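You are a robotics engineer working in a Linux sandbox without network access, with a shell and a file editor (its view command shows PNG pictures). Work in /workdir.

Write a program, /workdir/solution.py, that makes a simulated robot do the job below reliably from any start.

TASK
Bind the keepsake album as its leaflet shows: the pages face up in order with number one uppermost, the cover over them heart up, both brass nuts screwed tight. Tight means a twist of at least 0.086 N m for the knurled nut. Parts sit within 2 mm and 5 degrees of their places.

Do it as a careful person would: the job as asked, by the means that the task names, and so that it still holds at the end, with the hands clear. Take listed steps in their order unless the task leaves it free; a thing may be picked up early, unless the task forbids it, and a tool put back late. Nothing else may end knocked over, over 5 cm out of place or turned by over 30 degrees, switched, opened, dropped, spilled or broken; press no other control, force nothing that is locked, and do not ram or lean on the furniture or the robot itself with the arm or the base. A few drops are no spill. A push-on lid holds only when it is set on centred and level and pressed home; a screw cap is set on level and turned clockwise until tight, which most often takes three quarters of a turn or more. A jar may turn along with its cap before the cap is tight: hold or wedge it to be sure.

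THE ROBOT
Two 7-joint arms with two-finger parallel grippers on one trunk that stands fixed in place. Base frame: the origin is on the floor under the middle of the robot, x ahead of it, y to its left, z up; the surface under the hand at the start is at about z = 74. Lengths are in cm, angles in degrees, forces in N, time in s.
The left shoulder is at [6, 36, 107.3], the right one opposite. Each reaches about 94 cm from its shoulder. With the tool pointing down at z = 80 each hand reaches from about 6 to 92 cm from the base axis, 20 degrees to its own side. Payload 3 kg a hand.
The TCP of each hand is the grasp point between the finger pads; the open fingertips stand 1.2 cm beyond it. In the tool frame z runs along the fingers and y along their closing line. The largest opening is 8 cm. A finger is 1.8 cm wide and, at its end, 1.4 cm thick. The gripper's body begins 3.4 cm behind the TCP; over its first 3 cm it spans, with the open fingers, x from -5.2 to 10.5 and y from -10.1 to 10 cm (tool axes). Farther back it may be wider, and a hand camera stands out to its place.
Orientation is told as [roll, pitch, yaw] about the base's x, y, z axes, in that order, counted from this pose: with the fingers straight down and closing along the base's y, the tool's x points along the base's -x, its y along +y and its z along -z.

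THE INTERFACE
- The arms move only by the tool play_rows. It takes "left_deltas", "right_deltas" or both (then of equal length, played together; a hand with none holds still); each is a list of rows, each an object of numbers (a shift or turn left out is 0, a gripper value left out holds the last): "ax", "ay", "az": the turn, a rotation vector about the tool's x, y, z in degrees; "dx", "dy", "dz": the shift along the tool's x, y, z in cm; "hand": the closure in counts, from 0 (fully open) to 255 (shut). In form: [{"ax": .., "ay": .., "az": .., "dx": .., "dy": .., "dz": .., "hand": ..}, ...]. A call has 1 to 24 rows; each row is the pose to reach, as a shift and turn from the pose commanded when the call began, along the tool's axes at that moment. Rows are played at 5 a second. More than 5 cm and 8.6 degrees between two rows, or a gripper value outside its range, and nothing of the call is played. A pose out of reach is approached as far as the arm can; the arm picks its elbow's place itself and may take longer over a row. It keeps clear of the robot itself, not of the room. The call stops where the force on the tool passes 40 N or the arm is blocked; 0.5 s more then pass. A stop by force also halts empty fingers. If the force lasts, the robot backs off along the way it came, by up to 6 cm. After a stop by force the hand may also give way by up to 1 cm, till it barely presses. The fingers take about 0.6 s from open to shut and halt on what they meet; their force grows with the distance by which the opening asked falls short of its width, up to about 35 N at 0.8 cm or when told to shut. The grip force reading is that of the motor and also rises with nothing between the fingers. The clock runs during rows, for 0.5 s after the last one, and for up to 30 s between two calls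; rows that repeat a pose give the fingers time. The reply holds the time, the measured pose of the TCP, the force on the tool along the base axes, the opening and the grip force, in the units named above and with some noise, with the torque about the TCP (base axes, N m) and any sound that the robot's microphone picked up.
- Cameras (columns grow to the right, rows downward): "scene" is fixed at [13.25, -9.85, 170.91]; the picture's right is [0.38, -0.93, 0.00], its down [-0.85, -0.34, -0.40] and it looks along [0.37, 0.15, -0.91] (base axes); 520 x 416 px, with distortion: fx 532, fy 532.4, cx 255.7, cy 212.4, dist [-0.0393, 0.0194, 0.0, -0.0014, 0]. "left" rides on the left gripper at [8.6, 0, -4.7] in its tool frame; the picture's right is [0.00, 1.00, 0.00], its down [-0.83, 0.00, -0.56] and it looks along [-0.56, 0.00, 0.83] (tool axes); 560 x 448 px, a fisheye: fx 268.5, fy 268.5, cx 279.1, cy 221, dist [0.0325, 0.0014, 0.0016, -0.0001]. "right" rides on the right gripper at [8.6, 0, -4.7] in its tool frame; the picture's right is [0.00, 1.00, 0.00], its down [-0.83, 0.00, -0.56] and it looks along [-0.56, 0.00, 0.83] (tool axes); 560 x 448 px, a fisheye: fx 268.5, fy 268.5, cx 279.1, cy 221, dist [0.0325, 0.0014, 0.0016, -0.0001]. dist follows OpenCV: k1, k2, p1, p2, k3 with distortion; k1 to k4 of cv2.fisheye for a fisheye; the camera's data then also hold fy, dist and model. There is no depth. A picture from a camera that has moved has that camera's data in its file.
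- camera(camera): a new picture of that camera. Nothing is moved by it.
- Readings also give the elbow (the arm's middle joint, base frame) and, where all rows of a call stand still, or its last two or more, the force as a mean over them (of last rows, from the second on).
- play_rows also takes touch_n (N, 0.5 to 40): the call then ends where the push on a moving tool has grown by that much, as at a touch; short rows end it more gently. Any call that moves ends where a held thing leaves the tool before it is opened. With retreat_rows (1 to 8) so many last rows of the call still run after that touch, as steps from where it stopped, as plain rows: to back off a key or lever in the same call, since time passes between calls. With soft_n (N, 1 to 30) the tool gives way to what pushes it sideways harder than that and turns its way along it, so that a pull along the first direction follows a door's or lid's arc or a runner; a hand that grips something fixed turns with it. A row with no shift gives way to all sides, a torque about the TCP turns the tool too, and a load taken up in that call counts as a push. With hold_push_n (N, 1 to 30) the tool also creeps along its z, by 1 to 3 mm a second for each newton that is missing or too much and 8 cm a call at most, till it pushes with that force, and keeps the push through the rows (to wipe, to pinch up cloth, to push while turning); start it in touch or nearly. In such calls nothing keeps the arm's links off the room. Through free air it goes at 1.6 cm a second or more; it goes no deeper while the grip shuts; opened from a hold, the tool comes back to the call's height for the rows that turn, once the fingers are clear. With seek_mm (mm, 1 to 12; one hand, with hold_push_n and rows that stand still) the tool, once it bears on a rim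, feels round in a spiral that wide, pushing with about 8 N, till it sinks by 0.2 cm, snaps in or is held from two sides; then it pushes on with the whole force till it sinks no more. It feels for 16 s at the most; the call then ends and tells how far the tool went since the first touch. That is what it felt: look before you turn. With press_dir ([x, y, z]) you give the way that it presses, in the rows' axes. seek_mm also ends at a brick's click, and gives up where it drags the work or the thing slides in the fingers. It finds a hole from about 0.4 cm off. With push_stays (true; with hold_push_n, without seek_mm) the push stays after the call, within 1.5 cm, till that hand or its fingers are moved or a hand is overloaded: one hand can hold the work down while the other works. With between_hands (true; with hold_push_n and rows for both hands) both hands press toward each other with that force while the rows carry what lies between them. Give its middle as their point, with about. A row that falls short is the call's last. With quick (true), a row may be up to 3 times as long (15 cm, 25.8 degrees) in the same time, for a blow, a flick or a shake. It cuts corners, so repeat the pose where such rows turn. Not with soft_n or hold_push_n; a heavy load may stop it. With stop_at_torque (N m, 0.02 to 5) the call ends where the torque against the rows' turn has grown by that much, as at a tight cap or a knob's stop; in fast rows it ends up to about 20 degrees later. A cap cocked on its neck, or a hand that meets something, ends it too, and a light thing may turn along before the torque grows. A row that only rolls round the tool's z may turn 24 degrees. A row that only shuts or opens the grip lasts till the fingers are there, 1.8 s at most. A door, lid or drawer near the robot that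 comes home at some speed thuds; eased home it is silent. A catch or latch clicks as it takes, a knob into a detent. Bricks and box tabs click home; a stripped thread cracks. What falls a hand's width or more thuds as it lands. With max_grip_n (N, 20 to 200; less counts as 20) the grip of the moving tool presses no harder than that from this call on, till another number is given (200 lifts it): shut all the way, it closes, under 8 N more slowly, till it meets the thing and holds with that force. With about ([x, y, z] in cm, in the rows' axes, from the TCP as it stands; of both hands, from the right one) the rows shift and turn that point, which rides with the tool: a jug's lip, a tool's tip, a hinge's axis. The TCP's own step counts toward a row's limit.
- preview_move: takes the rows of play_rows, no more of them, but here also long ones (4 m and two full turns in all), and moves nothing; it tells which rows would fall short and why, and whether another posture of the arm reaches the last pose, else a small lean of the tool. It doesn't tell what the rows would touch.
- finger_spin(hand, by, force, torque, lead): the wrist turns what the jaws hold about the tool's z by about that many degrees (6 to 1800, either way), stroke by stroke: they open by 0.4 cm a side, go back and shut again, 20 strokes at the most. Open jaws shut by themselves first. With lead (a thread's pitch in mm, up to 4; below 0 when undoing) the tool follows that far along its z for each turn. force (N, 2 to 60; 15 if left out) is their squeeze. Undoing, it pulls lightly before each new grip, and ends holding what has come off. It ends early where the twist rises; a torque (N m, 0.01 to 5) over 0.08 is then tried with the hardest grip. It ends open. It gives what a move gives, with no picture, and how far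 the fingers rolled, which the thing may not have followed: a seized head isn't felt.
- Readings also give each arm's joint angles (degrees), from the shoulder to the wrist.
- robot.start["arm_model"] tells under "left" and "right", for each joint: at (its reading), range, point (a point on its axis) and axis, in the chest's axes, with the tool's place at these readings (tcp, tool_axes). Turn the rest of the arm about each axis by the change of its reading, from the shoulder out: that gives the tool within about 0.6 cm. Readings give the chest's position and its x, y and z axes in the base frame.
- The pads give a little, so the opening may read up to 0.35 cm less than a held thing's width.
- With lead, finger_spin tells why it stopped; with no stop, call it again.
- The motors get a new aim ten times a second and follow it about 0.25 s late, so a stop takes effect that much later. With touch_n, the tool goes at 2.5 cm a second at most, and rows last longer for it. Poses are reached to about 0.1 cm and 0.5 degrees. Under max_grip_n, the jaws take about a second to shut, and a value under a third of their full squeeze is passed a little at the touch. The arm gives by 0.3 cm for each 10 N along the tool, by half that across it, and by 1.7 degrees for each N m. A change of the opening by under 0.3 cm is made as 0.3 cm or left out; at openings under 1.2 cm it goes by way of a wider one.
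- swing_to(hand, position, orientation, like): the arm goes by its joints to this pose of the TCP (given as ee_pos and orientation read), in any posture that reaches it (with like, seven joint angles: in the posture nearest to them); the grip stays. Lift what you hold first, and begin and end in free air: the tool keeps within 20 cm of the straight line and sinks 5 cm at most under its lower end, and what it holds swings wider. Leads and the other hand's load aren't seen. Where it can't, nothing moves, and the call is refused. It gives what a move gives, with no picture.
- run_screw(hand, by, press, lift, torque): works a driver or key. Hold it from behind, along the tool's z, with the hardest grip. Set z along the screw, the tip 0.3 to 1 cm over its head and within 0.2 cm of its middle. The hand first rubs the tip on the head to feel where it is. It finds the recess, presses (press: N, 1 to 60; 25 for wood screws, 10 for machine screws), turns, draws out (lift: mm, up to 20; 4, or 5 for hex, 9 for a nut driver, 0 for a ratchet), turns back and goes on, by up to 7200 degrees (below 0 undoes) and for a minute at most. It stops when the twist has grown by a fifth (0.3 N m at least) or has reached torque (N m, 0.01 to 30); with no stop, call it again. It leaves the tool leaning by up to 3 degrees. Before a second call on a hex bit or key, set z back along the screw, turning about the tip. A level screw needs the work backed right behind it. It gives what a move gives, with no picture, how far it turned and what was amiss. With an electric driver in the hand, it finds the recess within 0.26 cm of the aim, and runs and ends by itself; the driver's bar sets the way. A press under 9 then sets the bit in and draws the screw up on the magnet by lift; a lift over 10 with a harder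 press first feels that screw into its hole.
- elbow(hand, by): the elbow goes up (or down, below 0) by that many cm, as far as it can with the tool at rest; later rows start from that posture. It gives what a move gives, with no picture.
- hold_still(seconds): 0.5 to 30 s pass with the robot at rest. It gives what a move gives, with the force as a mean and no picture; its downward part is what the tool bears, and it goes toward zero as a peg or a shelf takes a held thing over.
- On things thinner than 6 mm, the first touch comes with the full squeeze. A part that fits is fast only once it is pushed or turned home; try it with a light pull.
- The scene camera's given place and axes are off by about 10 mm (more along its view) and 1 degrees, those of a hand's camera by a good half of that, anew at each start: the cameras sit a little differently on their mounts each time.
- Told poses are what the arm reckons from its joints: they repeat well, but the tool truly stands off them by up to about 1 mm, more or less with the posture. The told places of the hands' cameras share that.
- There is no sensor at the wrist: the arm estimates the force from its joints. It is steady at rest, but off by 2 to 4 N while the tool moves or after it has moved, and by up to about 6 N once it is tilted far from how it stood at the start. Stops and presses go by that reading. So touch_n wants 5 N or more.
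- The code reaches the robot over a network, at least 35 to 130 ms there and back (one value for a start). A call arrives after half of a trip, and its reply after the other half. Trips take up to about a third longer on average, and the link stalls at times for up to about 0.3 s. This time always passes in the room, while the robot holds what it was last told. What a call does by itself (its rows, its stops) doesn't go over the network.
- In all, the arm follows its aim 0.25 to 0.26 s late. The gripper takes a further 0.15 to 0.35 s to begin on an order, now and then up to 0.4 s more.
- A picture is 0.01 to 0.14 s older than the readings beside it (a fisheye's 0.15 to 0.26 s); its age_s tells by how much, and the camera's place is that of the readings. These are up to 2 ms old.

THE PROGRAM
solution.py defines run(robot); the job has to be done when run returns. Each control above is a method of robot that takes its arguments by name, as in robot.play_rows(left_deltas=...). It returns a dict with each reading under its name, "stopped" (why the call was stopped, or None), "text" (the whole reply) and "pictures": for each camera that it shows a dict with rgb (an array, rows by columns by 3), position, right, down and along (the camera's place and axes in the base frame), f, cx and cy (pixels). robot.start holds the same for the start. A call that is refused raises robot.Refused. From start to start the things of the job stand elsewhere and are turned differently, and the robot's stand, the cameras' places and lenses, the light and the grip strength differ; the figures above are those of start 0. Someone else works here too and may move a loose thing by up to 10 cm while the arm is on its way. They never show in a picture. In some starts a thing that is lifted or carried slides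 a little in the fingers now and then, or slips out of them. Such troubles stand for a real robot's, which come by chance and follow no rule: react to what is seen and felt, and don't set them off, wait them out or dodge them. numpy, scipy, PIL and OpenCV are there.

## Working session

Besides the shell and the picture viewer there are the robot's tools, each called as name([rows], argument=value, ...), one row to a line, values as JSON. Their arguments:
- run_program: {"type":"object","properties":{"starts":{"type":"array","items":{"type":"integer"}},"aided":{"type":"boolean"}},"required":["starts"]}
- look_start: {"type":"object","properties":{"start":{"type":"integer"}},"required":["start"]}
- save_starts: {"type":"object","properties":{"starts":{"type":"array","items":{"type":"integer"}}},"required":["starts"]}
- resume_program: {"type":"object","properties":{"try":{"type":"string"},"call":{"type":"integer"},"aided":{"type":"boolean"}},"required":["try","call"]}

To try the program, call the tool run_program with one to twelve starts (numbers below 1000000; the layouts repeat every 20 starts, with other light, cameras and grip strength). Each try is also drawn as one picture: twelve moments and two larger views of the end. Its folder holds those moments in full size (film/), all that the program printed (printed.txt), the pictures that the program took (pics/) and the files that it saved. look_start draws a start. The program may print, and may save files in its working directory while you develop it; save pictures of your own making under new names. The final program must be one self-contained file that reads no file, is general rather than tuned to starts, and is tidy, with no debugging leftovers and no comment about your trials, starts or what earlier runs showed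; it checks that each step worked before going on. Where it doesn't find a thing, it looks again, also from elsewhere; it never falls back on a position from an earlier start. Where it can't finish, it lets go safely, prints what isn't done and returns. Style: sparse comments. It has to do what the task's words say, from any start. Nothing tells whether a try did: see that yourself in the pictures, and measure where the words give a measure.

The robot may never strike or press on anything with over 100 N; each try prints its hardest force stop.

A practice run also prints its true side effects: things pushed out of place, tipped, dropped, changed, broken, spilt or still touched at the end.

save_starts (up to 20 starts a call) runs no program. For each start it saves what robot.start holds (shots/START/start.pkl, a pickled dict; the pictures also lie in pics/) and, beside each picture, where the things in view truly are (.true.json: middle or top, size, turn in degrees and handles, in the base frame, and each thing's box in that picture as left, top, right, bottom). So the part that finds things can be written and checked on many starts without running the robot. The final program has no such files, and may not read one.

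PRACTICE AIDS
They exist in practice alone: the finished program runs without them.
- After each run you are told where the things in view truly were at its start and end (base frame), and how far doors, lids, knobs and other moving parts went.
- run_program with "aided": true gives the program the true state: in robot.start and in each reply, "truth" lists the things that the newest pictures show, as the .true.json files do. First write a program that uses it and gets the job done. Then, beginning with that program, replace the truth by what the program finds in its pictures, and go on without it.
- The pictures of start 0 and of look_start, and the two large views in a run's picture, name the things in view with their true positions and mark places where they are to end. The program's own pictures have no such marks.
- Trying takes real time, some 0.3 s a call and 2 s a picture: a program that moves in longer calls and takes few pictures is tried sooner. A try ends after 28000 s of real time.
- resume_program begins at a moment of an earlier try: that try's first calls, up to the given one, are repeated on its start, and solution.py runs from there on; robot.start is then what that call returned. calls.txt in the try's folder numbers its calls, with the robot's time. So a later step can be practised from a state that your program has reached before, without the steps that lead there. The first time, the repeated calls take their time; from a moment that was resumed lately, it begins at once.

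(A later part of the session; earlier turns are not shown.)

View /workdir/dev/m035.png

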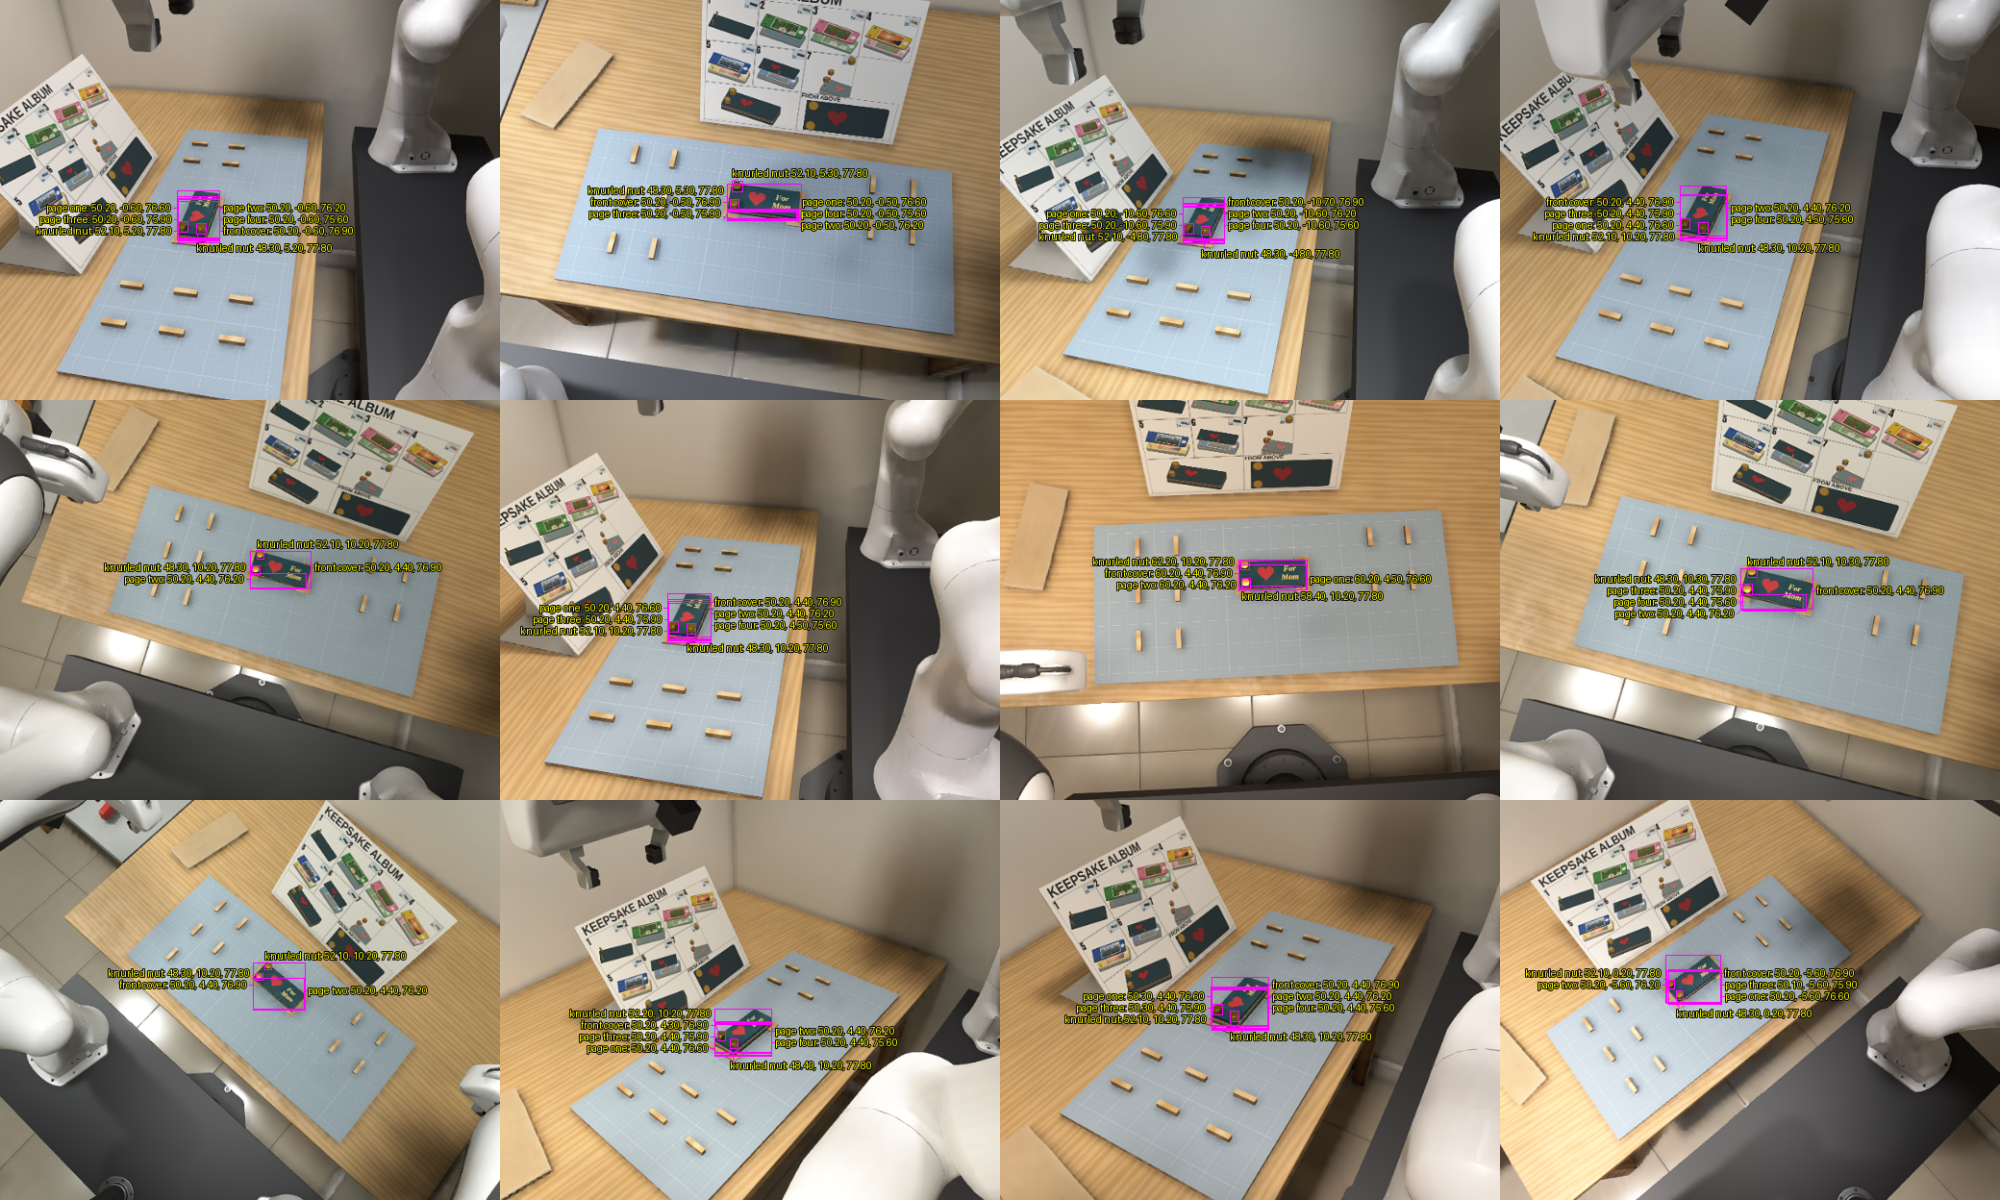

